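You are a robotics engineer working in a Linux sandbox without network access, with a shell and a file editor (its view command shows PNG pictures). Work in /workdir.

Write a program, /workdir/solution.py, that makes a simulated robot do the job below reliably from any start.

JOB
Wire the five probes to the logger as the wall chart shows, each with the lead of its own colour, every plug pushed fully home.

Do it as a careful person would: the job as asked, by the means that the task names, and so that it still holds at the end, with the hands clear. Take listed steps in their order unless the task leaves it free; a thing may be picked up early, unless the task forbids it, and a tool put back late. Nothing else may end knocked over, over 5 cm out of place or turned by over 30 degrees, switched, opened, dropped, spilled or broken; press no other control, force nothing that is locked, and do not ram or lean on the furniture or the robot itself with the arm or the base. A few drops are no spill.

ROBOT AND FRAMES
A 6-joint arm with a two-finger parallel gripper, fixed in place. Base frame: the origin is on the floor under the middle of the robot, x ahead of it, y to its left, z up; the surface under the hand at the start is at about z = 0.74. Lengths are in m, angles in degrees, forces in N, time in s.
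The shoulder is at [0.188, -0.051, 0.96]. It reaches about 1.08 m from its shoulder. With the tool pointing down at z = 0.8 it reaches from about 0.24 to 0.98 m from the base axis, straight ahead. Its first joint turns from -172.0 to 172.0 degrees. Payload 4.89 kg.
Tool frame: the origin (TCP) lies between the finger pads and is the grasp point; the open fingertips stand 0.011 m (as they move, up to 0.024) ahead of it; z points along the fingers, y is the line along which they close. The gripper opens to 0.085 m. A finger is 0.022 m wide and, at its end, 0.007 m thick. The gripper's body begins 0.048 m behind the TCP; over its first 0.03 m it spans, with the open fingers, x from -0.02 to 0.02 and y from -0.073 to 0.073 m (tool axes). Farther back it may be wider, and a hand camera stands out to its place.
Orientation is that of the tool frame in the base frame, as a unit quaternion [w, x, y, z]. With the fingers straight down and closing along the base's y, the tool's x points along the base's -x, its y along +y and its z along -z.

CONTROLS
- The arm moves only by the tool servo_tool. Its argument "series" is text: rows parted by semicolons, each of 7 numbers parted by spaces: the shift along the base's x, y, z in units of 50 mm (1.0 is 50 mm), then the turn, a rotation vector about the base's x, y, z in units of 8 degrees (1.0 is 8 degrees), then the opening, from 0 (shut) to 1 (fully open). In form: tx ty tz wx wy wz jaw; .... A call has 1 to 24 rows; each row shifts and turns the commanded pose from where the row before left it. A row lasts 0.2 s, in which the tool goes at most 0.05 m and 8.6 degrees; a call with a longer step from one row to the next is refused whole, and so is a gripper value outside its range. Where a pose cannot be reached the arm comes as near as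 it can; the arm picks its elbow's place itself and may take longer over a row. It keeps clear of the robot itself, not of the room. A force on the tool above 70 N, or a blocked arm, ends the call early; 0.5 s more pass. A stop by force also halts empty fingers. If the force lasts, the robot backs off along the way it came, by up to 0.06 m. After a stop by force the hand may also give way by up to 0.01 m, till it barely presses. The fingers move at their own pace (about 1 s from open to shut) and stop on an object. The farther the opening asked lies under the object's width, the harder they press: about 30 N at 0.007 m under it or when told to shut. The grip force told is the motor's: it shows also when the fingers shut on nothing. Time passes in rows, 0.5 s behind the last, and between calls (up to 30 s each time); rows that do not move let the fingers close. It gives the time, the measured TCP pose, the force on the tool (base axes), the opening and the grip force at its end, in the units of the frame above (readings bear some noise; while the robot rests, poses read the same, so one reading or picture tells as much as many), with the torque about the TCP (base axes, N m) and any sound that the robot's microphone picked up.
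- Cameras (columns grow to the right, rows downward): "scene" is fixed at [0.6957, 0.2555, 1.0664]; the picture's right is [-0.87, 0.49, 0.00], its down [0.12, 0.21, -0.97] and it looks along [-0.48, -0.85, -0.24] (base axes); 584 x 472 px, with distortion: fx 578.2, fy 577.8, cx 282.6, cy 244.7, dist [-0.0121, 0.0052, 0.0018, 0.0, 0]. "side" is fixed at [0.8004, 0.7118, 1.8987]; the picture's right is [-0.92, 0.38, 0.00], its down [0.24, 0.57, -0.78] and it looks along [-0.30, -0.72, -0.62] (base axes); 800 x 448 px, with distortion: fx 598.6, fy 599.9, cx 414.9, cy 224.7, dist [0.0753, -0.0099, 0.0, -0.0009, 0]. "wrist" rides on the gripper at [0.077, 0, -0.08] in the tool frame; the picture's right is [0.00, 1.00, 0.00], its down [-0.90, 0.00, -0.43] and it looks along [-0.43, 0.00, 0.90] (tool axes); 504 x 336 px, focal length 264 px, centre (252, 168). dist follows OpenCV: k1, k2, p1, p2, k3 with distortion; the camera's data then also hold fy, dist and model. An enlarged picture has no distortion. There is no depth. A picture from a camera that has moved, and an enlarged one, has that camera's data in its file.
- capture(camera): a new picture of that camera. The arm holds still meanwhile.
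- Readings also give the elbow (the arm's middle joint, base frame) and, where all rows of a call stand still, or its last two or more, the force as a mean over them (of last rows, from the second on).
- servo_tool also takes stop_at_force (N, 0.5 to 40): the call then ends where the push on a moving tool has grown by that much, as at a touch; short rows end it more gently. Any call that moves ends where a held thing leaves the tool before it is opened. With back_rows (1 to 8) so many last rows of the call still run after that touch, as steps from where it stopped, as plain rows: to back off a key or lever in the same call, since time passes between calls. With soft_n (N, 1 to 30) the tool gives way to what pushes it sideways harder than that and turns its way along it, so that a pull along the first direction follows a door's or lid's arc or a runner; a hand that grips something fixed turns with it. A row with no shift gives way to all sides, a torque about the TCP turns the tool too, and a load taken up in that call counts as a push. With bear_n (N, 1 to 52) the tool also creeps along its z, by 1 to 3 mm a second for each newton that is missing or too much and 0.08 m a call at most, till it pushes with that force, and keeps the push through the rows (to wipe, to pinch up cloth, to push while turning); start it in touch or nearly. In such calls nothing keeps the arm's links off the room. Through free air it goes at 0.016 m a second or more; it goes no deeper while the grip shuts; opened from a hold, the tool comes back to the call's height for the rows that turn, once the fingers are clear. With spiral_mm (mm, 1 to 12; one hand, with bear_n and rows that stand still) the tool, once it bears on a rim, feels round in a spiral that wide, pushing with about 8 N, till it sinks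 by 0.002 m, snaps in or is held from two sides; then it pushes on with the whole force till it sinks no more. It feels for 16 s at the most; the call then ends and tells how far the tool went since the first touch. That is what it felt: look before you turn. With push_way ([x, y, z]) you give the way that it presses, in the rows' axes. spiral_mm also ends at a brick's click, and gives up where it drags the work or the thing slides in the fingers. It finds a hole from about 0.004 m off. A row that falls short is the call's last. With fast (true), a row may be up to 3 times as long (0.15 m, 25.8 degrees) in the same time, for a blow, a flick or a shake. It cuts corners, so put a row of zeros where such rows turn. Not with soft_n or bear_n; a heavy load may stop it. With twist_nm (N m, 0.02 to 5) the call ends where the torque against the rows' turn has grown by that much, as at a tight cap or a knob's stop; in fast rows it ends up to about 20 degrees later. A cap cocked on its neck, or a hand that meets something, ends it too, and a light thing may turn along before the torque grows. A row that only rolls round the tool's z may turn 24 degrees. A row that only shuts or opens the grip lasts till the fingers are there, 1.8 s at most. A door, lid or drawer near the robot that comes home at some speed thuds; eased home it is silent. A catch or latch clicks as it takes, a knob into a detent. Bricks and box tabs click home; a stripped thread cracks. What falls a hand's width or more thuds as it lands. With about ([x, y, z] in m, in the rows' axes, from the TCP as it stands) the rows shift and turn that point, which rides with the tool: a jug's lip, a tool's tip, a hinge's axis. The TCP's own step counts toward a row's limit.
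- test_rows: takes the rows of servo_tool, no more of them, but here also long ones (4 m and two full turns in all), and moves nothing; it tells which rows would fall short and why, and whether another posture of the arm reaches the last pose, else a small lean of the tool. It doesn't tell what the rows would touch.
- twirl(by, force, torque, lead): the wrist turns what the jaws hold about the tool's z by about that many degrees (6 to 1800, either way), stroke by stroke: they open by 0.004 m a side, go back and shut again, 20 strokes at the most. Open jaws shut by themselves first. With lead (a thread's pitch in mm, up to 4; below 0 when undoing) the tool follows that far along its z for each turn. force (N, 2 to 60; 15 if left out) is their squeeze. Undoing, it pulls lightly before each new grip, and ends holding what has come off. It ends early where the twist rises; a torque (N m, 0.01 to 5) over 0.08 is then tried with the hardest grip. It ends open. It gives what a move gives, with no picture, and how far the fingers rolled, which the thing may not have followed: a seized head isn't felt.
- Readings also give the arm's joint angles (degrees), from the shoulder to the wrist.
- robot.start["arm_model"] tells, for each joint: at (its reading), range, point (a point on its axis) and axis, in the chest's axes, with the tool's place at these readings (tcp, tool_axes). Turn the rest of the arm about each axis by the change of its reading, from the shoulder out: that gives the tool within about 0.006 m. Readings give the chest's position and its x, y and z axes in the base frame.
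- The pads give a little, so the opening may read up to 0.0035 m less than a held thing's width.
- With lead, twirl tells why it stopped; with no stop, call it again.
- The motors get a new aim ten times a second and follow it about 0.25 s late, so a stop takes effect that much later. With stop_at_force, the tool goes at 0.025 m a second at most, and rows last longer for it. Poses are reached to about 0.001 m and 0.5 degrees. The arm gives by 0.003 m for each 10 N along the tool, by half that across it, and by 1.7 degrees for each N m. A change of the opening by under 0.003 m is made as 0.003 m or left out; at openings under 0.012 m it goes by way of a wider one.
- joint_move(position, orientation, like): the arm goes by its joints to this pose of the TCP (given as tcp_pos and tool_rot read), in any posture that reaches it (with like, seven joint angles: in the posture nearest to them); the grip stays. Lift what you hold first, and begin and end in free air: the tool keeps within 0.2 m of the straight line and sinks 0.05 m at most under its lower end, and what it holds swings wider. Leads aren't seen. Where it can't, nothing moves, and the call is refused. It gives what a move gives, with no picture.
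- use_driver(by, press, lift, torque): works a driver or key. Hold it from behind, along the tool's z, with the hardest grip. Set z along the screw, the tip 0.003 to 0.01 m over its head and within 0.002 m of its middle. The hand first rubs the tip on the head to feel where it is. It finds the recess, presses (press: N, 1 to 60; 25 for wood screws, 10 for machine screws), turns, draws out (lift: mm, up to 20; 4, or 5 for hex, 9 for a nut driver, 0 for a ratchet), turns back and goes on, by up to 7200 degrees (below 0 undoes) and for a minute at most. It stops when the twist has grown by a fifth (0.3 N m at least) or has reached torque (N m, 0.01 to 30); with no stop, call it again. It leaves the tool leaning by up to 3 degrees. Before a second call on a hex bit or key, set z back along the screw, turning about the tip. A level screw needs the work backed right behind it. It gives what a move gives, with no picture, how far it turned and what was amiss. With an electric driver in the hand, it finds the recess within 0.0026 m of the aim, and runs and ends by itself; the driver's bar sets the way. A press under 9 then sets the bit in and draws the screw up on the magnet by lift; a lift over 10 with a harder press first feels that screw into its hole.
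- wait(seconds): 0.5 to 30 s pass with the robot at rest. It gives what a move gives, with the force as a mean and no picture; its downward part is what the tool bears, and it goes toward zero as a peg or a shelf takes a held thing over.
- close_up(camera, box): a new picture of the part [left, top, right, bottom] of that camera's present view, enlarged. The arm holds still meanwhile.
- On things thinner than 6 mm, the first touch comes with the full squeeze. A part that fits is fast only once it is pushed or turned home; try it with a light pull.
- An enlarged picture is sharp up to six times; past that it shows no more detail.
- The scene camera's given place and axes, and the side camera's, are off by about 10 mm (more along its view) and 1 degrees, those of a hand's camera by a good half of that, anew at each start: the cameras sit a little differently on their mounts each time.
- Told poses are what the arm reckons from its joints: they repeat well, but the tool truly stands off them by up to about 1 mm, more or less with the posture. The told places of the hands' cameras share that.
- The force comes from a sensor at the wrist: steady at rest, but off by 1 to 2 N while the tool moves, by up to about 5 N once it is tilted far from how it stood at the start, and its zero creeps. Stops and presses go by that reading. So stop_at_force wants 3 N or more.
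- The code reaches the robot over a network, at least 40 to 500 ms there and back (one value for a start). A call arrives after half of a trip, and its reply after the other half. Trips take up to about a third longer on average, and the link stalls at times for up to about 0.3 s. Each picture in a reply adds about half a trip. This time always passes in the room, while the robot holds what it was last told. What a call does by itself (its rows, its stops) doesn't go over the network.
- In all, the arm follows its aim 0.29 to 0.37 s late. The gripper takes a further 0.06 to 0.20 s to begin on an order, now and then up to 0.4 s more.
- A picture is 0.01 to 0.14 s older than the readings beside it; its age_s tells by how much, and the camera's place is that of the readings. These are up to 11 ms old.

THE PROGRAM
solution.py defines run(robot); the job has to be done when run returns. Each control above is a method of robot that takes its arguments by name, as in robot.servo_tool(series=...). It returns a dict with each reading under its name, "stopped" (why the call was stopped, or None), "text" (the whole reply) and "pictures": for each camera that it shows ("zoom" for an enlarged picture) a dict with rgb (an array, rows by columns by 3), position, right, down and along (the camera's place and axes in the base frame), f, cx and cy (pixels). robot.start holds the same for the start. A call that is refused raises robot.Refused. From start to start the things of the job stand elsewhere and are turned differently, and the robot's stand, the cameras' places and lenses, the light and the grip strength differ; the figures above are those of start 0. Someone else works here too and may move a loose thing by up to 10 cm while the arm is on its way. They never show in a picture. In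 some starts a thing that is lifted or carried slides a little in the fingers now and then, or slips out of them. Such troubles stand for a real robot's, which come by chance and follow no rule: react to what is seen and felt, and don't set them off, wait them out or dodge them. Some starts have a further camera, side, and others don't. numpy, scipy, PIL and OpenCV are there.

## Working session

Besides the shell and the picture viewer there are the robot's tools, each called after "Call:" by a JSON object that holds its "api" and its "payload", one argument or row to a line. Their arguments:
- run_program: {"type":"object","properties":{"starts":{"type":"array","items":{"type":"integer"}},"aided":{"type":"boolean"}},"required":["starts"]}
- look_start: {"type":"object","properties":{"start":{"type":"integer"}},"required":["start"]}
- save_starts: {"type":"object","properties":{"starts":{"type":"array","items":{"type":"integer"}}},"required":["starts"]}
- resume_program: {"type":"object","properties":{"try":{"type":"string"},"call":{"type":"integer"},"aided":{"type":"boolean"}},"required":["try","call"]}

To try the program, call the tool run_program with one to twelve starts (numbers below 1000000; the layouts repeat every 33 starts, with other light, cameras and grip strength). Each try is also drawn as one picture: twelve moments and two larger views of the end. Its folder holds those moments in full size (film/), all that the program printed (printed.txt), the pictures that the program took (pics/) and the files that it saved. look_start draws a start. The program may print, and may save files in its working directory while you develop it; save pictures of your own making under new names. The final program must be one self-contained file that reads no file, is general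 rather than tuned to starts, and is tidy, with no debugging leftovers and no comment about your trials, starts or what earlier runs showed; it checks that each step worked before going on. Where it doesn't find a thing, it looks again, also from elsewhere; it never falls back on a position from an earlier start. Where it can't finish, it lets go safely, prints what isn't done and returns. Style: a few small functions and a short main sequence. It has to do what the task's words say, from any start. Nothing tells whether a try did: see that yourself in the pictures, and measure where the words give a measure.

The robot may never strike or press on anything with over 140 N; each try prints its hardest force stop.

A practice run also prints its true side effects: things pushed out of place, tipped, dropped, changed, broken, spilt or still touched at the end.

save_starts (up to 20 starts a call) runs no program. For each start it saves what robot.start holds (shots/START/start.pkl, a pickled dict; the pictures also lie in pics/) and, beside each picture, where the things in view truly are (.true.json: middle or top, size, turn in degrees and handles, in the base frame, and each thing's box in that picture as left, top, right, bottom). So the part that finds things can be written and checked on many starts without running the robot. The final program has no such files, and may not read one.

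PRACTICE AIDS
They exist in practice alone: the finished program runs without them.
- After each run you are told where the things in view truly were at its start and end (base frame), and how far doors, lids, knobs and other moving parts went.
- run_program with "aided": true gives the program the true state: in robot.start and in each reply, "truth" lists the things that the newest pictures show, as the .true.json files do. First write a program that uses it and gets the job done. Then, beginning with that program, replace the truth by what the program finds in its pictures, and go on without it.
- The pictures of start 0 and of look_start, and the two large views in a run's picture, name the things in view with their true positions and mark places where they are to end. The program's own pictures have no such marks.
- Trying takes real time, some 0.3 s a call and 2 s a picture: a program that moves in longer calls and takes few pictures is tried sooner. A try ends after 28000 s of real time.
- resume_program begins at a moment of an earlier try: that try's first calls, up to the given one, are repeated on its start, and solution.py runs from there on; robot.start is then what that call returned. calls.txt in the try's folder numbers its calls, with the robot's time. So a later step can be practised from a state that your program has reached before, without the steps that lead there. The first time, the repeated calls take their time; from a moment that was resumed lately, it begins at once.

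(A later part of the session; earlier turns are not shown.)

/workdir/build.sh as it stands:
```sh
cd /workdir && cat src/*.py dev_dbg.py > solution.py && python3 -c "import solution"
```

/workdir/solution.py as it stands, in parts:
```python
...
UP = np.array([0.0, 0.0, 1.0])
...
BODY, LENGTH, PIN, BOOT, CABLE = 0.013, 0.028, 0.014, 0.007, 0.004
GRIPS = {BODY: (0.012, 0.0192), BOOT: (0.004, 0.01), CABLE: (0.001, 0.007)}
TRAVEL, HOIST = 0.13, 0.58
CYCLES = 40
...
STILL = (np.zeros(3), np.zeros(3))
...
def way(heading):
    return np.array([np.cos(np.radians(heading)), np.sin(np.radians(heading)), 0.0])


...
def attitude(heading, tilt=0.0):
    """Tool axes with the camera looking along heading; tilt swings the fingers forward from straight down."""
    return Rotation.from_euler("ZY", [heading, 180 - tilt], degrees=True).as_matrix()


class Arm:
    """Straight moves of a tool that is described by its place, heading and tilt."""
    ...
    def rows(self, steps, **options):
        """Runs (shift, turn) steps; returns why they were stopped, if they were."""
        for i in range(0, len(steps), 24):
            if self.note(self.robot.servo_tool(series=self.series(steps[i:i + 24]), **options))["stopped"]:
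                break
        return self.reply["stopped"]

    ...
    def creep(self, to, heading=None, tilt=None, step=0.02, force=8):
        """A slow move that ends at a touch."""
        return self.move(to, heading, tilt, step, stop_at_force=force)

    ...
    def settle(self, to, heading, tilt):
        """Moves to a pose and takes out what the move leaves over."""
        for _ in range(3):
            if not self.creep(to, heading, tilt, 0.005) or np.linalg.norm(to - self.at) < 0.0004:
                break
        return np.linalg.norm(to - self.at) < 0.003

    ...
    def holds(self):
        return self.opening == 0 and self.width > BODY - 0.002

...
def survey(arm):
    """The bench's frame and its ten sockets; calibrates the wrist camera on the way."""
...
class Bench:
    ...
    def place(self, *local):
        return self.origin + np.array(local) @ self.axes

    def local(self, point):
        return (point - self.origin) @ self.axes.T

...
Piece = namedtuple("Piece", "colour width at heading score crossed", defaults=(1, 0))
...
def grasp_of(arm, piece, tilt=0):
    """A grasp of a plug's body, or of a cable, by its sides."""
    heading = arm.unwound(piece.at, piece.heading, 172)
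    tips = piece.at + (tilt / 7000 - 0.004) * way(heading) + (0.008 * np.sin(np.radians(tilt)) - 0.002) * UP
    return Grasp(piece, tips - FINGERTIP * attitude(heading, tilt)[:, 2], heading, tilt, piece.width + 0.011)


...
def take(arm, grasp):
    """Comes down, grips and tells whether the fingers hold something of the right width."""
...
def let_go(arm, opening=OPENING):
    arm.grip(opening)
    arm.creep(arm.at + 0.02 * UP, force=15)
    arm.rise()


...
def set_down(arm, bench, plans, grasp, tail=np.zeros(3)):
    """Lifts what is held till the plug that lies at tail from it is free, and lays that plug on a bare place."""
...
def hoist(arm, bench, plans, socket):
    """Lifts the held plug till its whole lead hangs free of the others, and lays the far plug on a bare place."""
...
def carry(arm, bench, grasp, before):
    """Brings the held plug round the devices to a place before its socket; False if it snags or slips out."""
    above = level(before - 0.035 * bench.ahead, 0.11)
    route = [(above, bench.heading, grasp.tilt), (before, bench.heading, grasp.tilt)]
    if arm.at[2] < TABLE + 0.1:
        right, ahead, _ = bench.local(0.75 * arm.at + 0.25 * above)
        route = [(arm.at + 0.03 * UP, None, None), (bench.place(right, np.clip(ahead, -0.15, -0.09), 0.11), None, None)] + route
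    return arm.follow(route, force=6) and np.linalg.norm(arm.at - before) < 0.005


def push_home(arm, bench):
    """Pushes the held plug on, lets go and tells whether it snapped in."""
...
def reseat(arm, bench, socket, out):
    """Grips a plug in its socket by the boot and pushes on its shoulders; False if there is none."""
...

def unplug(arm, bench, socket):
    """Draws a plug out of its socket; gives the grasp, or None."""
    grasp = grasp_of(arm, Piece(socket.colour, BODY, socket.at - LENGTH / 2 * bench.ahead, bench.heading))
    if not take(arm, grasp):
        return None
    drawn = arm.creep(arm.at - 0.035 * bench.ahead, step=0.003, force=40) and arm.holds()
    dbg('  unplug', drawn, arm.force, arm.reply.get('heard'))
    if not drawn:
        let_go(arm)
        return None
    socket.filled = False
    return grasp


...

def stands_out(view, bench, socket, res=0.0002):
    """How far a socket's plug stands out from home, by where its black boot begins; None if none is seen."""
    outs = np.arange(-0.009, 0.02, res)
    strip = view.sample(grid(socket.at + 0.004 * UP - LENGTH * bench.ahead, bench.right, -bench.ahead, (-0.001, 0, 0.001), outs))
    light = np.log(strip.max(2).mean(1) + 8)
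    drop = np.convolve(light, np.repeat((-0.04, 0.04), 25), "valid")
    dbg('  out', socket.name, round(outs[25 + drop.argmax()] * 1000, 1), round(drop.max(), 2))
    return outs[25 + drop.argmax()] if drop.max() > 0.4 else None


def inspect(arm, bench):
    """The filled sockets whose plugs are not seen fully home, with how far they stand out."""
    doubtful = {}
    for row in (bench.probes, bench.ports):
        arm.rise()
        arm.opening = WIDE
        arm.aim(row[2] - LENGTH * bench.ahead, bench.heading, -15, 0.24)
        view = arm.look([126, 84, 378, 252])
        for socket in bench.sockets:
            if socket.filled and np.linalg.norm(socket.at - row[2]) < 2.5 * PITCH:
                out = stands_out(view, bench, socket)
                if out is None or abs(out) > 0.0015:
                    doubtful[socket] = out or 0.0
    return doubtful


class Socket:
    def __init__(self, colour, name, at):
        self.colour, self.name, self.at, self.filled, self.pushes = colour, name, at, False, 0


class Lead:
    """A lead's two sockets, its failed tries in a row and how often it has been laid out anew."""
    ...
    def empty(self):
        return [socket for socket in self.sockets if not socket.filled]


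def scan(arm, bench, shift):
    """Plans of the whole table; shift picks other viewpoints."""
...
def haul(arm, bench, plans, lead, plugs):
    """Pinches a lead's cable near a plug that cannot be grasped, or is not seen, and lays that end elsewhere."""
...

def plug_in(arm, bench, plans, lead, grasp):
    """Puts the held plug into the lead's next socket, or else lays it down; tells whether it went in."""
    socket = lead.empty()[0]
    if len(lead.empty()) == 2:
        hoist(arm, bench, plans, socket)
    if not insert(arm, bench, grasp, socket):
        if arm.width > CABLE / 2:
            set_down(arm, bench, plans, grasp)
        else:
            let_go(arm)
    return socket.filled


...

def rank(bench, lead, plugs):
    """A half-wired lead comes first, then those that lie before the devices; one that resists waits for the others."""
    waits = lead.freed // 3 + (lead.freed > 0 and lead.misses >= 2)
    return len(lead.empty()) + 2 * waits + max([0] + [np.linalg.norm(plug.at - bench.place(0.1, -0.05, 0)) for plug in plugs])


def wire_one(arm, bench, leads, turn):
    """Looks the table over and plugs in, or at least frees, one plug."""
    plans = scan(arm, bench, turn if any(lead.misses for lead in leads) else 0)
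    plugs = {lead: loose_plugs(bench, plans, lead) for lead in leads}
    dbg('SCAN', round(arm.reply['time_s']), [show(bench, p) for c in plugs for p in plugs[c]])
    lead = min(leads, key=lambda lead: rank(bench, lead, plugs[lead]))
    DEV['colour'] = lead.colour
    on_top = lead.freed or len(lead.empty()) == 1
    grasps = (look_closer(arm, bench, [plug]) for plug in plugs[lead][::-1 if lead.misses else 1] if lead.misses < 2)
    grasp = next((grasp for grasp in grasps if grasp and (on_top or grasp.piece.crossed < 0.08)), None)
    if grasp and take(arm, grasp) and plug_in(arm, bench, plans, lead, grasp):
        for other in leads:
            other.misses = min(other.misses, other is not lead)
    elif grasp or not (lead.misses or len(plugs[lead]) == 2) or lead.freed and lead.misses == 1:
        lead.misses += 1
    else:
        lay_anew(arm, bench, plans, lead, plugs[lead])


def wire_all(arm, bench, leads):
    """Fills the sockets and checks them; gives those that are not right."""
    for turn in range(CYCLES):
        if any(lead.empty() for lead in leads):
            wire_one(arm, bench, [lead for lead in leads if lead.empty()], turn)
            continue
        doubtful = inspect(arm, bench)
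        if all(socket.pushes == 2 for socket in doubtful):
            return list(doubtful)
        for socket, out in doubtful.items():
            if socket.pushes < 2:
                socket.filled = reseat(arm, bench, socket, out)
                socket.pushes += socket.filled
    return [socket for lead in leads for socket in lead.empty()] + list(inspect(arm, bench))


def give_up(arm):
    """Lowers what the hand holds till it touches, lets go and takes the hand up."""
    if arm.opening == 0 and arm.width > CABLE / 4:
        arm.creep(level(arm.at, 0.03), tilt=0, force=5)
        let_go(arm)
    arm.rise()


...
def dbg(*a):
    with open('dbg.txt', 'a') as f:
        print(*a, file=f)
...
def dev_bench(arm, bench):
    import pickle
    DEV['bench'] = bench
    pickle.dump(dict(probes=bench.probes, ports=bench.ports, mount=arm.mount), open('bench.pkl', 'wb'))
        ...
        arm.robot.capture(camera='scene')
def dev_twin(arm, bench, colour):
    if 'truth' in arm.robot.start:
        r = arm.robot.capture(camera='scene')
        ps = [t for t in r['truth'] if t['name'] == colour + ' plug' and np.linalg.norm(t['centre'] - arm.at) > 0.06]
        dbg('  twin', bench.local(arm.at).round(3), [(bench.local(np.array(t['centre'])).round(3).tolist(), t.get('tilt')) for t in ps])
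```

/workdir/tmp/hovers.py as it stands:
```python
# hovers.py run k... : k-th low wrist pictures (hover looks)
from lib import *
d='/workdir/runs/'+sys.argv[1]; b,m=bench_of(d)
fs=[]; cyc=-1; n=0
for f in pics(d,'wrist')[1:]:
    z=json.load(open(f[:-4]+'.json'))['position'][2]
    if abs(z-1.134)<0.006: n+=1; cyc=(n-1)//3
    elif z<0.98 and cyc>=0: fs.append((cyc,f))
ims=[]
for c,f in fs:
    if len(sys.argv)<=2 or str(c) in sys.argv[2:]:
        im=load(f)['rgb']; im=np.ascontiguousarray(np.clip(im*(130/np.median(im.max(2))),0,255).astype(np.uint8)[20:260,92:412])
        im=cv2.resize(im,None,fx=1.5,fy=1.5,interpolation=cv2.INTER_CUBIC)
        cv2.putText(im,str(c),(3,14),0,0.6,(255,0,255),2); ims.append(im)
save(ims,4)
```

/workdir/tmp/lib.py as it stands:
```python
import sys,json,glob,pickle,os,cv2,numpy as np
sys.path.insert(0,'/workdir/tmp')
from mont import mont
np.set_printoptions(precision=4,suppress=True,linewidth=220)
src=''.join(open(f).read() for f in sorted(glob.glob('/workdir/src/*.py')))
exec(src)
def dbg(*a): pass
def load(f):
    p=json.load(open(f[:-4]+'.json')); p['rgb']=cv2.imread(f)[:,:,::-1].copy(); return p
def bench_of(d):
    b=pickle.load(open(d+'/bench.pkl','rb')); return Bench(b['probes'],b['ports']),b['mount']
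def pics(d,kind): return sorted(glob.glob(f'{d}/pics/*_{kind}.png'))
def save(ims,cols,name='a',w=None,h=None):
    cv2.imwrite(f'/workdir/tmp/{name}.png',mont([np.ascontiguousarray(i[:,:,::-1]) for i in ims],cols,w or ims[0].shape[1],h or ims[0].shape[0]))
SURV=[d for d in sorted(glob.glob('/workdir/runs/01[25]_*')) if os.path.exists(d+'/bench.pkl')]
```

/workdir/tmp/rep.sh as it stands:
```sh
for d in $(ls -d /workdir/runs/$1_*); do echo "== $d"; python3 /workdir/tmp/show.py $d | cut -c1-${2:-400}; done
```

```bash
cd /workdir; sh tmp/rep.sh 034 420
```

```text
== /workdir/runs/034_start37
4 SCAN 329  | PICK r(0.350 -0.225 -140 s0.87) 0 | closer [r(0.352 -0.225 -140 s0.92)] | grip 344 0.0132 [-0.6 0.3 0.8] 0.2 | hoist [0.22 -0.2 0.] | spiral [-0.6 7.2 4.5] sank None | push False -10.3 [0.5 -5.7 2.] -4.5 | grip 427 0.0 [-0.2 0.3 -0.4] 0.5
5 SCAN 439  | PICK r(0.139 -0.072 55 s0.73 c0.40) 0 | closer [r(0.140 -0.072 54 s0.91 c0.28)] | PICK None None | PICK r~(-0.030 -0.060 55 s1.00) 10 | closer [r~(-0.019 -0.067 60 s1.00 c0.18)] | grip 457 0.0024 [-1.7 2. 6.9] 0.5 | set down [-0.014 -0.166 0.024] [-0.075 0.046 0.]
7 SCAN 580  | PICK r(0.158 -0.234 -144 s0.83) 0 | closer [r(0.158 -0.233 -146 s0.91)] | grip 595 0.0132 [-0.1 0.4 -0.4] 0.6 | spiral [-0.7 6.3 4.3] sank None | push False -11.6 [-0.1 -5.6 0.7] -8.1 | grip 644 0.0 [-0.7 0.5 -0.9] -0.5
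8 SCAN 656  | PICK None None
10 SCAN 764  | PICK r(0.260 -0.045 -31 s0.71 c0.23) 10 | closer [r(0.265 -0.038 -20 s0.61 c0.02)]
12 SCAN 826  | PICK r(0.263 -0.044 -39 s0.66 c0.53) 10 | closer [r(0.268 -0.039 -23 s0.67 c0.07)]
14 SCAN 928  | PICK None None
16 SCAN 988  | PICK None None
17 SCAN 996  | PICK r~(0.171 -0.108 -60 s0.92 c0.34) 0 | closer [r~(0.170 -0.108 -65 s0.95 c0.33)] | grip 1010 0.0032 [5.5 4.8 15.9] 0.7 | set down [0.172 -0.249 0.024] [0.098 0.069 0.] | !move 1019 None [-0.002 -0.000 -0.006] [0.4 0.9 -1.7] | !move 1022 r3F [0.051 -0.010 -0.003] [3.4 1.4 -3.1]
18 SCAN 1043  | PICK r(0.223 -0.127 -13 s0.75 c0.44) 0 | closer [r(0.222 -0.125 -16 s0.84 c0.35)] | grip 1057 0.0132 [-0.1 0.4 0.5] 0.2 | spiral [-1.0 12.3 -1.5] sank None | push False -13.9 [-0.7 -4.1 1.1] -5.1 | grip 1094 0.0076 [0.1 1.1 -0.3] -0.1 | push False -40.4 [-0.6 -4.1 2.] -2.0 | grip 1118 0.0076 [-0.1 1. -0.8] -0.3 | push False -40.1 [-0.5 -4.7 2.3] -2.6 | grip 1140 0.0076 [0.5 0.8 -0.5] -0.1 | push False
OK 0:y 1:y 2:w 3:w 6:r 9:b 11:b 13:g 15:g
outs 30 0.0 3.0 0.83 ['out port 2 3.0 1.08', 'out port 2 3.0 1.08', 'out port 2 3.0 1.08']
Not done: port 2
== /workdir/runs/034_start61
0 SCAN 35  | PICK y(-0.032 -0.079 101 s0.82 c0.17) 0 | closer [y(-0.035 -0.079 100 s0.95 c0.25)] | PICK None None | PICK y~(0.024 -0.071 -85 s0.78 c0.15) 0 | closer [y~(0.026 -0.069 -80 s0.69 c0.16)] | !move 57 r3F [0.000 -0.000 0.003] [-0.6 0.6 2.9] | grip 58 0.0036 [1.5 -0.5 3.2] 3.7 | set down [0.058 -0.19 0.024] [-0.057 -0.01 0.]
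OK 1:y 2:y 3:w 4:w 5:r 6:r 7:b 8:b 9:g 10:g
outs 10 -0.6 0.2 0.91 []
All ten plugs are home.
== /workdir/runs/034_start66
0 SCAN 36  | PICK None None | PICK None None | PICK w~(0.004 -0.066 70 s0.90) 10 | closer [w~(0.006 -0.066 75 s0.94)] | !move 50 r3F [0. -0.000 0.001] [-0.3 -1.4 1.2] | grip 51 0.0032 [0. -1.6 1.] 1.1 | set down [0.033 -0.135 0.025] [-0.053 0.015 0.] | !move 66 r7F [0.000 0.000 0.000] [-0.4 -0.8 0.9]
5 SCAN 370  | PICK r(0.285 -0.097 -65 s0.62 c0.16) 0 | closer [r(0.285 -0.096 -72 s0.46 c0.48)] | PICK None None | PICK r~(0.237 -0.118 -70 s0.55 c0.15) 0 | closer [r~(0.217 -0.124 -70 s0.77 c0.21)] | grip 389 0.0032 [-0.3 0.3 5.2] 0.7 | set down [0.251 -0.167 0.024] [0.068 0.027 0.]
10 SCAN 715  | PICK g(0.453 -0.190 175 s0.84) 10 | closer [g(0.453 -0.192 173 s0.92)] | grip 732 0.0128 [-0.5 -0.5 -0.1] 0.3 | hoist [0.3 -0.2 0.] | !move 743 None [-0.036 -0.028 -0.112] [-0.6 0.4 -1.4] | spiral [-0.3 10.8 1.4] sank None | push True -13.7 [0.9 -2.2 -0.6] -4.0
OK 1:w 2:w 3:y 4:y 6:r 7:r 8:b 9:b 11:g
outs 10 -0.4 0.2 0.92 []
All ten plugs are home.
```

```bash
cd /workdir; python3 tmp/show.py runs/034_start37 4 30 | cut -c1-900
```

```text
4 SCAN 329 [r(0.350 -0.225 -140 s0.87), r(0.329 -0.117 -19 s0.83 c0.34), b(-0.218 -0.185 164 s0.84), b(-0.191 -0.239 165 s0.83), g(0.462 -0.244 162 s0.85), g(0.439 -0.188 161 s0.73)] | PICK r(0.350 -0.225 -140 s0.87) 0 | closer [r(0.352 -0.225 -140 s0.92)] | grip 344 0.0132 [-0.6 0.3 0.8] 0.2 | hoist [0.22 -0.2 0.] | spiral [-0.6 7.2 4.5] sank None | push False -10.3 [0.5 -5.7 2.] -4.5 | grip 427 0.0 [-0.2 0.3 -0.4] 0.5
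5 SCAN 439 [r(-0.095 -0.021 146 s0.65 c0.13), r(0.139 -0.072 55 s0.73 c0.40), b(-0.218 -0.185 163 s0.85 c0.01), b(-0.191 -0.239 163 s0.83), g(0.462 -0.243 161 s0.79), g(0.438 -0.188 159 s0.72)] | PICK r(0.139 -0.072 55 s0.73 c0.40) 0 | closer [r(0.140 -0.072 54 s0.91 c0.28)] | PICK None None | PICK r~(-0.030 -0.060 55 s1.00) 10 | closer [r~(-0.019 -0.067 60 s1.00 c0.18)] | grip 457 0.0024 [-1.7 2. 6.9] 0.5 | set down [-0.014 -0.166 0.024] [-0.075 0.046 0.]
6 SCAN 488 [r(-0.097 -0.127 149 s0.80 c0.10), r(0.142 -0.066 51 s0.77 c0.32), b(-0.218 -0.185 164 s0.84), b(-0.191 -0.239 165 s0.83), g(0.463 -0.244 163 s0.84), g(0.439 -0.188 160 s0.72)] | PICK r(-0.097 -0.127 149 s0.80 c0.10) 0 | closer [r(-0.098 -0.126 150 s0.95 c0.12)] | grip 502 0.0132 [-0.1 0.3 -0.9] -0.1 | hoist [0.22 -0.2 0.] | spiral [-0.8 9.3 1.4] sank None | push True -10.6 [0.8 -4.5 2.] -4.3
7 SCAN 580 [r(0.158 -0.234 -144 s0.83), b(-0.218 -0.185 164 s0.83), b(-0.191 -0.239 164 s0.83), g(0.462 -0.244 162 s0.85), g(0.439 -0.188 161 s0.73)] | PICK r(0.158 -0.234 -144 s0.83) 0 | closer [r(0.158 -0.233 -146 s0.91)] | grip 595 0.0132 [-0.1 0.4 -0.4] 0.6 | spiral [-0.7 6.3 4.3] sank None | push False -11.6 [-0.1 -5.6 0.7] -8.1 | grip 644 0.0 [-0.7 0.5 -0.9] -0.5
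8 SCAN 656 [r(0.264 -0.039 -19 s0.43 c0.01), b(-0.218 -0.185 162 s0.84 c0.01), b(-0.191 -0.239 164 s0.83), g(0.462 -0.243 161 s0.78), g(0.439 -0.188 159 s0.73)] | PICK None None
9 SCAN 665 [r(0.261 -0.045 -45 s0.61 c0.59), b(-0.191 -0.239 165 s0.83), b(-0.218 -0.185 164 s0.83), g(0.462 -0.244 162 s0.85), g(0.439 -0.188 161 s0.73)] | PICK b(-0.191 -0.239 165 s0.83) 0 | closer [b(-0.191 -0.238 165 s0.94)] | grip 682 0.0128 [-0.1 0.6 -0.8] -0.2 | hoist [0.3 -0.2 0.] | spiral [-0.7 10.6 1.4] sank None | push True -10.7 [0.5 -4.3 -0.8] -4.5
10 SCAN 764 [r(0.260 -0.045 -31 s0.71 c0.23), b(0.289 -0.166 -94 s0.79), g(0.462 -0.243 163 s0.89), g(0.439 -0.188 163 s0.85)] | PICK r(0.260 -0.045 -31 s0.71 c0.23) 10 | closer [r(0.265 -0.038 -20 s0.61 c0.02)]
11 SCAN 775 [r(0.264 -0.038 -20 s0.40 c0.01), b(0.291 -0.166 -92 s0.84), g(0.462 -0.243 161 s0.78), g(0.439 -0.188 159 s0.74)] | PICK b(0.291 -0.166 -92 s0.84) 0 | closer [b(0.290 -0.165 -93 s0.97)] | grip 789 0.0128 [-0.1 0.5 -0.2] 0.2 | spiral [-0.9 11.2 1.5] sank None | push True -11.8 [0.0 -4.5 1.9] -4.2
12 SCAN 826 [r(0.263 -0.044 -39 s0.66 c0.53), g(0.462 -0.244 162 s0.85), g(0.439 -0.188 161 s0.74)] | PICK r(0.263 -0.044 -39 s0.66 c0.53) 10 | closer [r(0.268 -0.039 -23 s0.67 c0.07)]
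13 SCAN 838 [r(0.264 -0.045 -32 s0.74 c0.36), g(0.438 -0.188 163 s0.85), g(0.462 -0.243 163 s0.80)] | PICK g(0.438 -0.188 163 s0.85) 0 | closer [g(0.438 -0.187 161 s0.92)] | grip 856 0.0132 [-0.2 0.8 -0.6] 0.1 | hoist [0.29 -0.2 0.] | spiral [-0.7 9.8 1.1] sank None | push True -11.0 [-0.5 -4.6 1.8] -5.2
14 SCAN 928 [r(0.269 -0.039 -24 s0.48 c0.06), g(0.307 -0.221 -91 s0.83)] | PICK None None
15 SCAN 936 [r(0.264 -0.044 -40 s0.66 c0.51), g(0.307 -0.221 -92 s0.86)] | PICK g(0.307 -0.221 -92 s0.86) 0 | closer [g(0.307 -0.220 -88 s0.95)] | grip 950 0.0132 [-0.3 0.9 0.5] -0.4 | spiral [-1.1 10.3 0.7] sank None | push True -12.0 [-0.1 -2.9 1.2] -4.5
16 SCAN 988 [r(0.264 -0.045 -33 s0.74 c0.34)] | PICK None None
17 SCAN 996 [r(0.269 -0.039 -25 s0.48 c0.05)] | PICK r~(0.171 -0.108 -60 s0.92 c0.34) 0 | closer [r~(0.170 -0.108 -65 s0.95 c0.33)] | grip 1010 0.0032 [5.5 4.8 15.9] 0.7 | set down [0.172 -0.249 0.024] [0.098 0.069 0.] | !move 1019 None [-0.002 -0.000 -0.006] [0.4 0.9 -1.7] | !move 1022 r3F [0.051 -0.010 -0.003] [3.4 1.4 -3.1]
18 SCAN 1043 [r(0.223 -0.127 -13 s0.75 c0.44)] | PICK r(0.223 -0.127 -13 s0.75 c0.44) 0 | closer [r(0.222 -0.125 -16 s0.84 c0.35)] | grip 1057 0.0132 [-0.1 0.4 0.5] 0.2 | spiral [-1.0 12.3 -1.5] sank None | push False -13.9 [-0.7 -4.1 1.1] -5.1 | grip 1094 0.0076 [0.1 1.1 -0.3] -0.1 | push False -40.4 [-0.6 -4.1 2.] -2.0 | grip 1118 0.0076 [-0.1 1. -0.8] -0.3 | push False -40.1 [-0.5 -4.7 2.3] -2.6 | grip 1140 0.0076 [0.5 0.8 -0.5] -0.1 | push False -40.1 [-0.5 -4.3 2.1] -2.3
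OK
outs 30 0.0 3.0 0.83 ['out port 2 3.0 1.08', 'out port 2 3.0 1.08', 'out port 2 3.0 1.08']
Not done: port 2
```

View /workdir/runs/034_start37/film.png

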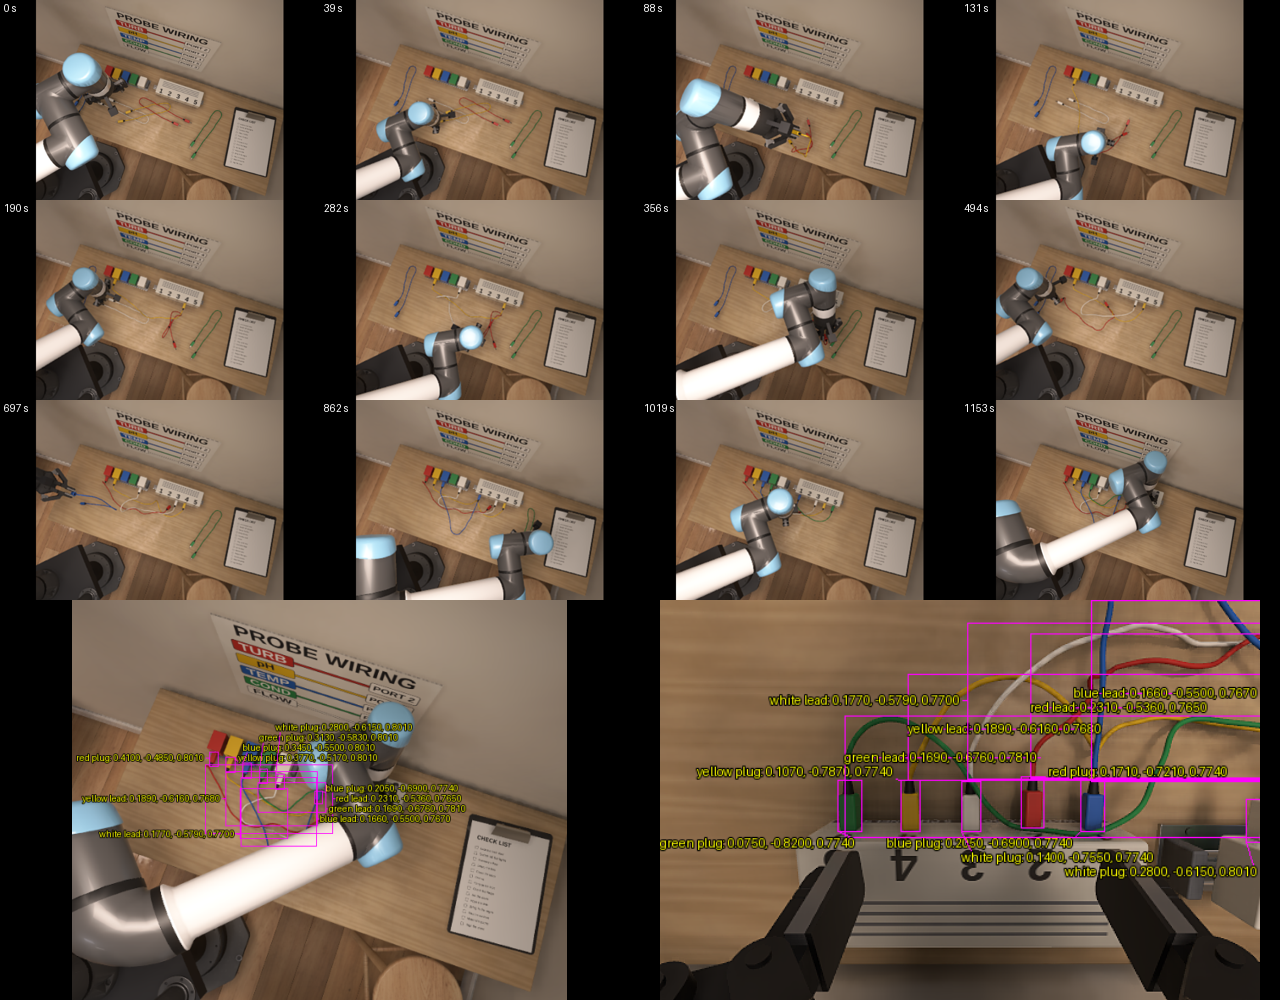

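```bash
cd /workdir; f=$(ls runs/034_start37/pics/*_zoom.png | tail -1); python3 - <<E
import cv2
im=cv2.imread('$f'); im=cv2.resize(im[::-1,::-1],None,fx=2.4,fy=2.4,interpolation=cv2.INTER_CUBIC); cv2.imwrite('tmp/b.png',im)
E
cd tmp; python3 hovers.py 034_start37 4 6 7 11 13 15 17 18
```

```text
(no output)
```

View /workdir/tmp/b.png

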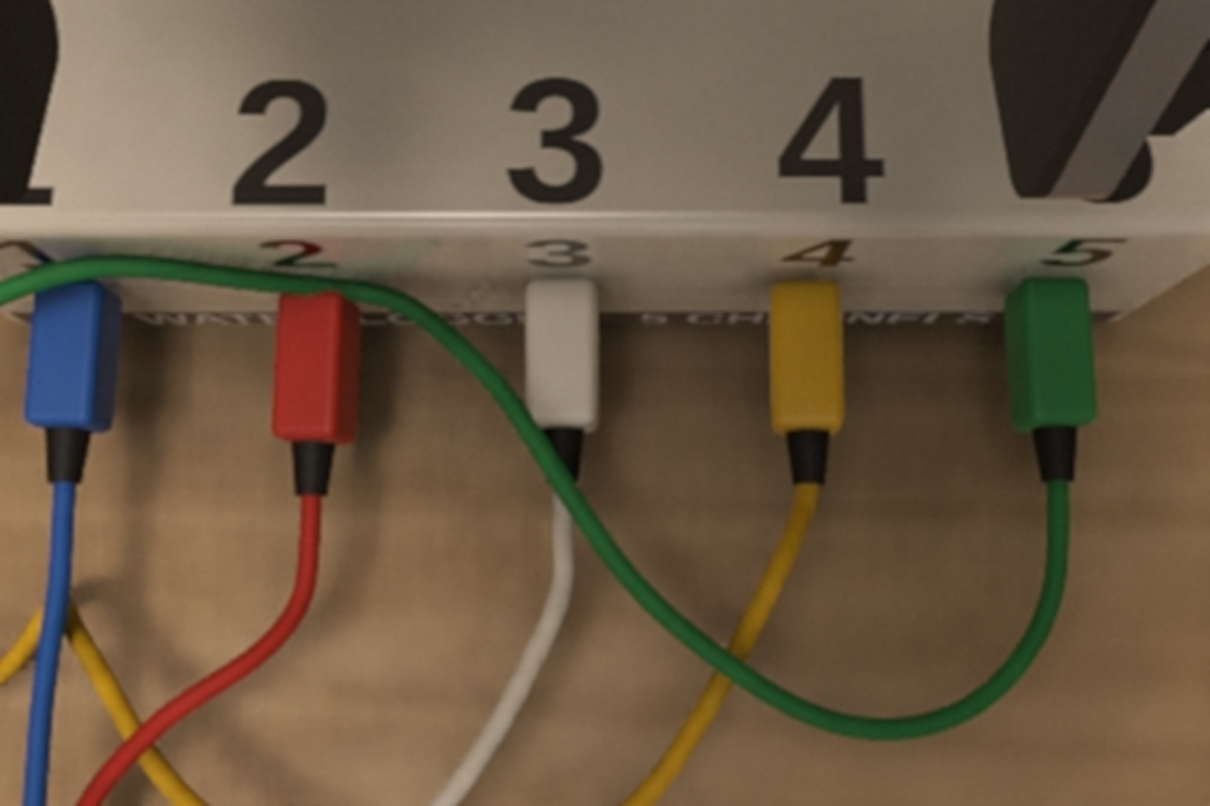

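View /workdir/tmp/a.png

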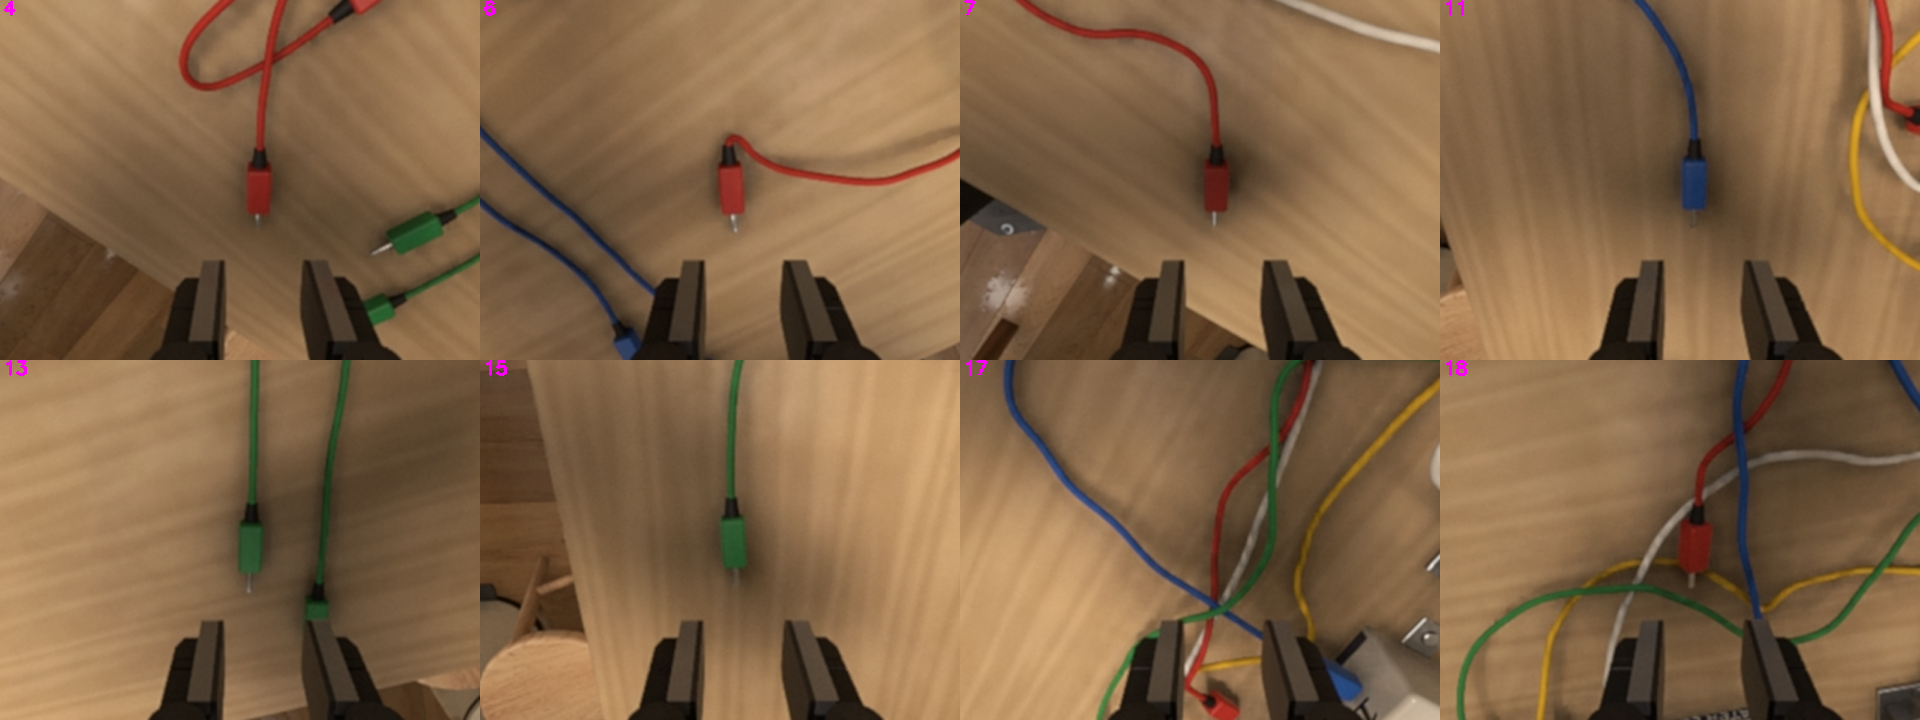

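```bash
cd /workdir; python3 - <<'E'
def sub(f,a,b):
    s=open(f).read(); assert s.count(a)==1,(f,a,s.count(a)); open(f,'w').write(s.replace(a,b))
def between(f,a,b,new):
    s=open(f).read(); i=s.index(a); j=s.index(b,i) if b else len(s); open(f,'w').write(s[:i]+new+s[j:])
A,C,D,F,G,H=[f'src/{n}.py' for n in 'a_base c_arm d_survey f_plugs g_handle h_work'.split()]
sub(G,'''        right, ahead, _ = bench.local(0.75 * arm.at + 0.25 * above)
        route = [(arm.at + 0.03 * UP, None, None), (bench.place(right, np.clip(ahead, -0.15, -0.09), 0.11), None, None)] + route
''','''        right, ahead = bench.local(0.85 * arm.at + 0.15 * above)[0], bench.local(arm.at)[1]
        route = [(arm.at + 0.03 * UP, None, None), (bench.place(right, min(ahead, -0.09), 0.11), None, None)] + route
''')
between(G,'def unplug','def stands_out','''def unplug(arm, bench, socket, out=0.0):
    """Draws a plug out of its socket and straight back; gives the grasp, or None."""
    grasp = grasp_of(arm, Piece(socket.colour, BODY, socket.at - (LENGTH / 2 + out) * bench.ahead, bench.heading))
    if not take(arm, grasp):
        return None
    drawn = arm.creep(arm.at - 0.035 * bench.ahead, step=0.003, force=40) and arm.holds()
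    dbg('  unplug', drawn, arm.force, arm.reply.get('heard'))
    if not drawn:
        let_go(arm)
        return None
    socket.filled = False
    arm.creep(arm.at - 0.12 * bench.ahead, force=4)
    return grasp


def feel_in(arm, bench, socket, tip, tilt):
    """Feels for the hole with the pin whose tip is there in the tool's frame; gives how deep and how high that place ends."""
    arm.settle(socket.at - 0.004 * bench.ahead - attitude(bench.heading, tilt) @ tip, bench.heading, tilt)
    arm.rows([STILL] * 3, bear_n=12, spiral_mm=6, push_way=bench.ahead.tolist())
    dbg('  spiral', bench.axes @ (arm.at + arm.axes @ tip - socket.at) * 1000, (arm.reply['stopped'] or '')[17:60], arm.reply.get('heard'))
    return bench.axes[1:] @ (arm.at + arm.axes @ tip - socket.at)


def insert(arm, bench, grasp, socket):
    """Carries the held plug to its socket, levels a pin that binds and pushes; False if the pin did not go in."""
    pin = grasp.piece.at + (LENGTH / 2 + PIN) * way(grasp.heading) + max(arm.width - BODY, 0) / 2 * UP
    tip = attitude(grasp.heading, grasp.tilt).T @ (pin - grasp.at)
    if not carry(arm, bench, grasp, socket.at - 0.008 * bench.ahead - attitude(bench.heading, grasp.tilt) @ tip):
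        return False
    depth, high = feel_in(arm, bench, socket, tip, grasp.tilt)
    if 0.002 < depth < 0.009 and abs(high) > 0.002:
        arm.creep(arm.at - (depth + 0.004) * bench.ahead, step=0.005, force=20)
        depth, _ = feel_in(arm, bench, socket, tip - arm.axes.T @ (high * UP), grasp.tilt + (10 if high > 0 else -5))
    if depth < 0.0075 or not arm.holds():
        arm.creep(arm.at - 0.025 * bench.ahead, step=0.005, force=20)
        return False
    socket.filled = push_home(arm, bench) or reseat(arm, bench, socket, 0.003)
    return True


''')
sub(G,'''    return outs[25 + drop.argmax()] if drop.max() > 0.4 else None''','''    out = outs[25 + drop.argmax()]
    return out if drop.max() > 0.4 and out > -HOME else None''')
sub(G,'''                if out is None or abs(out) > 0.0015:
                    doubtful[socket] = out or 0.0
''','''                if out > HOME if out is not None else not socket.mended:
                    doubtful[socket] = out or 0.0
''')
sub(A,'TRAVEL, HOIST = 0.13, 0.58','TRAVEL, HOIST, HOME = 0.13, 0.58, 0.0015')
sub(H,'self.filled, self.pushes =','self.filled, self.mended =')
between(H,'def plug_in','def rank','''def plug_in(arm, bench, plans, socket, grasp, first=False):
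    """Puts the held plug into a socket, or else lays it down; tells whether it went in."""
    if first:
        hoist(arm, bench, plans, socket)
    if not insert(arm, bench, grasp, socket):
        if arm.width > CABLE / 2:
            set_down(arm, bench, plans, grasp)
        else:
            let_go(arm)
    return socket.filled


def lay_anew(arm, bench, plans, lead, plugs):
    """Frees a lead's loose end: by hoisting the lead again by the plug that is in, or by its cable."""
    filled = [socket for socket in lead.sockets if socket.filled]
    grasp = unplug(arm, bench, filled[0]) if filled and lead.freed % 2 == 0 else None
    if grasp:
        plug_in(arm, bench, plans, lead.sockets[0], grasp, first=True)
    else:
        haul(arm, bench, plans, lead, plugs)
    lead.misses, lead.freed = 0, lead.freed + 1


''')
sub(H,'''    if grasp and take(arm, grasp) and plug_in(arm, bench, plans, lead, grasp):
        for other in leads:
            other.misses = min(other.misses, other is not lead)
''','''    if grasp and take(arm, grasp) and plug_in(arm, bench, plans, lead.empty()[0], grasp, first=len(lead.empty()) == 2):
        lead.misses = lead.freed = 0
        for other in leads:
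            other.misses = min(other.misses, 1)
''')
between(H,'def wire_all','def give_up','''def mend(arm, bench, socket, out):
    """Pushes a plug that is not home; the next time it is drawn and put in anew, which drops a cable caught on its pin."""
    socket.mended += 1
    if socket.mended % 2:
        socket.filled = reseat(arm, bench, socket, out)
    else:
        plans = scan(arm, bench, 0)
        grasp = unplug(arm, bench, socket, out)
        if grasp:
            plug_in(arm, bench, plans, socket, grasp)


def wire_all(arm, bench, leads):
    """Fills the sockets and checks them; gives those that are not right."""
    for turn in range(CYCLES):
        if any(lead.empty() for lead in leads):
            wire_one(arm, bench, [lead for lead in leads if lead.empty()], turn)
            continue
        doubtful = inspect(arm, bench)
        worst = min(doubtful, key=lambda socket: socket.mended, default=None)
        if not worst or worst.mended == 5:
            return list(doubtful)
        mend(arm, bench, worst, doubtful[worst])
    return [socket for lead in leads for socket in lead.empty()] + list(inspect(arm, bench))


''')
E
sh build.sh
cat > tmp/main_pitch.py <<'E'

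def run(robot):
    arm = Arm(robot)
    bench = survey(arm); dev_bench(arm, bench)
    leads = [Lead(c, bench, p) for c, p in dict(red=2, yellow=4, blue=1, green=5, white=3).items()]
    bench.sockets = [s for l in leads for s in l.sockets]
    wire_one(arm, bench, [leads[1]], 0); wire_one(arm, bench, [leads[1]], 0)
    socket = leads[1].sockets[1]
    for T in (12, 8, 17, -7):
        dbg('SCAN tilt', T)
        piece = Piece(socket.colour, BODY, socket.at - LENGTH / 2 * bench.ahead, bench.heading)
        g = grasp_of(arm, piece, T)
        if not socket.filled or not take(arm, g): break
        arm.creep(arm.at - 0.035 * bench.ahead, step=0.003, force=40); socket.filled = False
        tip = attitude(g.heading, T).T @ (piece.at + (LENGTH / 2 + PIN) * way(g.heading) - g.at)
        pin = g.at + attitude(g.heading, 0) @ tip + (0.014 if T > 0 else 0.035) * np.sin(np.radians(T)) * UP
        fake = g._replace(tilt=0, piece=piece._replace(at=pin - (LENGTH / 2 + PIN) * way(g.heading)))
        if not insert(arm, bench, fake, socket): break
        inspect(arm, bench)
E
cat tmp/main_pitch.py >> solution.py; sed -i "s/^def dev_twin(arm, bench, colour):/def dev_twin(arm, bench, colour):\n    return/" solution.py
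```

```text
(no output)
```

Call:
{"api": "run_program", "payload": {
  "starts": [12],
  "aided": true
}}

```text
start 12: the program ran to its end; ended at 252 s after 134 calls; force stops 0; side effects: yellow lead a is still touched; picture: runs/035_start12/film.png
truly, at the start (base frame, m): red lead middle [0.244, -0.729, 0.743]; red plug middle [0.126, -0.848, 0.746], turned -149.0 degrees; red plug middle [0.136, -0.788, 0.746], turned -138.0 degrees; yellow lead middle [0.076, -0.575, 0.743]; yellow plug middle [0.215, -0.483, 0.746], turned -19.0 degrees; yellow plug middle [0.193, -0.539, 0.746], turned 15.0 degrees; blue lead middle [0.52, -0.397, 0.743]; blue plug middle [0.391, -0.289, 0.746], turned 130.0 degrees; blue plug middle [0.449, -0.307, 0.746], turned 97.0 degrees; green lead middle [0.075, -0.857, 0.743]; green plug middle [-0.055, -0.759, 0.746], turned 155.0 degrees; green plug middle [0.005, -0.751, 0.746], turned 125.0 degrees; white lead middle [0.323, -0.517, 0.743]; white plug middle [0.425, -0.386, 0.746], turned 62.0 degrees; white plug middle [0.422, -0.446, 0.746], turned 28.0 degrees
truly, at the end (base frame, m): red lead middle [0.244, -0.729, 0.743]; red plug middle [0.126, -0.848, 0.746], turned -149.0 degrees; red plug middle [0.136, -0.788, 0.746], turned -136.0 degrees; yellow lead middle [0.299, -0.631, 0.758]; yellow plug middle [0.19, -0.799, 0.777], turned 130.0 degrees; yellow plug middle [0.483, -0.553, 0.801], turned -117.0 degrees; blue lead middle [0.52, -0.397, 0.743]; blue plug middle [0.391, -0.289, 0.746], turned 130.0 degrees; blue plug middle [0.449, -0.307, 0.746], turned 97.0 degrees; green lead middle [0.075, -0.857, 0.743]; green plug middle [-0.055, -0.759, 0.746], turned 155.0 degrees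; green plug middle [0.005, -0.751, 0.746], turned 125.0 degrees; white lead middle [0.323, -0.517, 0.743]; white plug middle [0.425, -0.386, 0.746], turned 53.0 degrees; white plug middle [0.422, -0.446, 0.746], turned 31.0 degrees; clipboard middle [-0.106, -1.054, 0.749], turned -131.0 degrees
```

```bash
cd /workdir; python3 tmp/show.py runs/035_start12 0 30 | cut -c1-600
```

```text
0 SCAN 28 [y(0.153 -0.227 72 s0.90), y(0.097 -0.251 73 s0.89)] | PICK y(0.153 -0.227 72 s0.90) 0 | closer [y(0.151 -0.227 72 s0.94 c0.01)] | grip 42 0.0133 [0.3 0.1 0.3] 0.4 | hoist [0.28 -0.2 0.] | spiral [-0.5 10.5 0.6] sank None | push True -14.5 [-1.9 -3.2 2.3] -4.5
1 SCAN 111 [y(0.283 -0.223 -92 s0.89)] | PICK y(0.283 -0.223 -92 s0.89) 0 | closer [y(0.284 -0.222 -90 s0.94)] | grip 123 0.0129 [0.1 -0.1 0.] 0.0 | spiral [-0.5 12.4 -0.0] sank None | push True -12.9 [-1.8 -4.8 1.9] -3.1
2 SCAN tilt 12 | grip 159 0.0133 [-0.3 -0.8 0.3] 0.1 | spiral [-0.2 3.7 3.0] sank None | spiral [-0.3 8.0 0.1] sank None | push False -23.9 [-1.8 -3.5 1.9] 7.3 | grip 208 0.0081 [-2.5 2.1 -0.3] -0.1 | push True -36.3 [-1.3 -4.0 1.6] -2.4
3 SCAN tilt 8 | grip 231 0.0133 [0.1 0.3 0.2] -0.3 | spiral [-0.2 4.9 1.4] sank None
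OK
outs 2 0.0 0.4 1.28 []
```

```bash
cd /workdir; cat > tmp/ed.py <<'E'
def sub(f,a,b):
    s=open(f).read(); assert s.count(a)==1,(f,a,s.count(a)); open(f,'w').write(s.replace(a,b))
def between(f,a,b,new):
    s=open(f).read(); i=s.index(a); j=s.index(b,i) if b else len(s); open(f,'w').write(s[:i]+new+s[j:])
A,B,C,D,E,F,G,H=[f'/workdir/src/{n}.py' for n in 'a_base b_rough c_arm d_survey e_chart f_plugs g_handle h_work'.split()]
E
python3 - <<'EOF'
exec(open('tmp/ed.py').read())
between(G,'def feel_in','def stands_out','''def feel_in(arm, bench, socket, tip, tilt):
    """Feels for the hole with a tip given in the tool's frame, at other slopes if the pin binds; tells whether it sank in."""
    for slope, deep in ((2, 0.009), (10, 0.009), (-4, 0.009), (4, 0.007)):
        arm.settle(socket.at - 0.004 * bench.ahead - attitude(bench.heading, tilt + slope) @ tip, bench.heading, tilt + slope)
        arm.rows([STILL] * 3, bear_n=12, spiral_mm=6, push_way=bench.ahead.tolist())
        dbg('  spiral', slope, bench.axes @ (arm.at + arm.axes @ tip - socket.at) * 1000, (arm.reply['stopped'] or '')[17:60], arm.reply.get('heard'))
        _, depth, high = bench.axes @ (arm.at + arm.axes @ tip - socket.at)
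        if depth > deep and arm.holds():
            return True
        arm.creep(arm.at - (max(depth, 0) + 0.008) * bench.ahead, step=0.005, force=20)
        if depth < 0.002 or not arm.holds():
            break
        tip = tip - arm.axes.T @ (high * UP)
    arm.creep(arm.at - 0.02 * bench.ahead)
    return False


def insert(arm, bench, grasp, socket):
    """Carries the held plug to its socket and pushes it in; False if it never got into the hole."""
    pin = grasp.piece.at + (LENGTH / 2 + PIN) * way(grasp.heading) + max(arm.width - BODY, 0) / 2 * UP
    tip = attitude(grasp.heading, grasp.tilt).T @ (pin - grasp.at)
    before = socket.at - 0.008 * bench.ahead - attitude(bench.heading, grasp.tilt) @ tip
    if not (carry(arm, bench, grasp, before) and feel_in(arm, bench, socket, tip, grasp.tilt)):
        return False
    socket.filled = push_home(arm, bench) or reseat(arm, bench, socket, 0.003)
    return True


''')
EOF
sh build.sh; sed -i 's/for T in (12, 8, 17, -7)/for T in (8, 4, 12, -7, -3, 17)/' tmp/main_pitch.py; cat tmp/main_pitch.py >> solution.py; sed -i "s/^def dev_twin(arm, bench, colour):/def dev_twin(arm, bench, colour):\n    return/" solution.py
```

```text
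(no output)
```

Call:
{"api": "run_program", "payload": {
  "starts": [40],
  "aided": true
}}

```text
start 40: the program ran to its end; ended at 348 s after 169 calls; force stops 0; side effects: yellow lead b is still touched; picture: runs/036_start40/film.png
truly, at the start (base frame, m): red lead middle [0.425, -0.426, 0.743]; red plug middle [0.495, -0.578, 0.746], turned -80.0 degrees; red plug middle [0.443, -0.548, 0.746], turned -69.0 degrees; yellow lead middle [0.311, -0.432, 0.743]; yellow plug middle [0.32, -0.265, 0.746], turned 61.0 degrees; yellow plug middle [0.352, -0.316, 0.746], turned 100.0 degrees; blue lead middle [0.545, 0.013, 0.743]; blue plug middle [0.383, -0.024, 0.746], turned -173.0 degrees; blue plug middle [0.423, 0.021, 0.746], turned 160.0 degrees; green lead middle [0.553, -0.651, 0.743]; green plug middle [0.403, -0.713, 0.746], turned -145.0 degrees; green plug middle [0.427, -0.657, 0.746], turned -175.0 degrees; white lead middle [0.543, -0.23, 0.743]; white plug middle [0.531, -0.064, 0.746], turned 105.0 degrees; white plug middle [0.569, -0.11, 0.746], turned 70.0 degrees
truly, at the end (base frame, m): red lead middle [0.425, -0.426, 0.743]; red plug middle [0.495, -0.578, 0.746], turned -85.0 degrees; red plug middle [0.443, -0.548, 0.746], turned -66.0 degrees; yellow lead middle [0.488, -0.279, 0.76]; yellow plug middle [0.583, -0.099, 0.801], turned -79.0 degrees; yellow plug middle [0.542, -0.48, 0.778], turned 179.0 degrees; blue lead middle [0.545, 0.013, 0.743]; blue plug middle [0.383, -0.024, 0.746], turned -173.0 degrees; blue plug middle [0.423, 0.021, 0.746], turned 160.0 degrees; green lead middle [0.553, -0.651, 0.743]; green plug middle [0.403, -0.713, 0.746], turned -145.0 degrees; green plug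 middle [0.427, -0.657, 0.746], turned -175.0 degrees; white lead middle [0.543, -0.23, 0.743]; white plug middle [0.531, -0.064, 0.746], turned 105.0 degrees; white plug middle [0.569, -0.11, 0.746], turned 70.0 degrees; clipboard middle [0.52, -0.87, 0.749], turned -86.0 degrees
```

```bash
cd /workdir; python3 tmp/show.py runs/036_start40 0 30 | cut -c1-600
```

```text
0 SCAN 30 [y(0.123 -0.275 82 s0.76), y(0.175 -0.243 81 s0.72)] | PICK y(0.123 -0.275 82 s0.76) 0 | closer [y(0.121 -0.275 81 s0.92 c0.01)] | grip 42 0.0133 [0. -0.1 0.2] 0.0 | hoist [0.28 -0.24 0.] | spiral 2 [-0.1 11.0 0.1] sank None | push True -10.2 [0.5 -5.9 2.7] -1.5
1 SCAN 116 [y(0.278 -0.226 -117 s0.84)] | PICK y(0.278 -0.226 -117 s0.84) 0 | closer [y(0.277 -0.226 -118 s0.91 c0.01)] | grip 131 0.0133 [-0.3 -0.1 0.] -0.1 | spiral 2 [-0.0 11.2 0.3] sank None | push True -11.0 [1.0 -3.6 -0.5] -0.6
2 SCAN tilt 8 | grip 167 0.0133 [-0.2 -0.3 0.5] 0.3 | spiral 2 [0.2 5.8 1.7] sank None | spiral 10 [0.1 9.0 0.3] sank None | push True -12.6 [-2.4 -39.5 4.8] 4.7
3 SCAN tilt 4 | grip 229 0.0133 [-0.3 -1.5 0.3] -0.4 | spiral 2 [-0.1 9.3 0.6] sank None | push True -10.9 [-2.5 -39.9 3.] -0.9
4 SCAN tilt 12 | grip 276 0.0128 [-0.4 0.7 0.4] -0.4 | spiral 2 [0.0 3.5 1.5] sank None | spiral 10 [0.1 8.8 0.0] sank None | spiral -4 [-0.0 2.5 0.3] sank None | spiral 4 [-0.1 4.8 -0.0] sank None
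OK
outs 4 0.0 0.8 1.34 []
```

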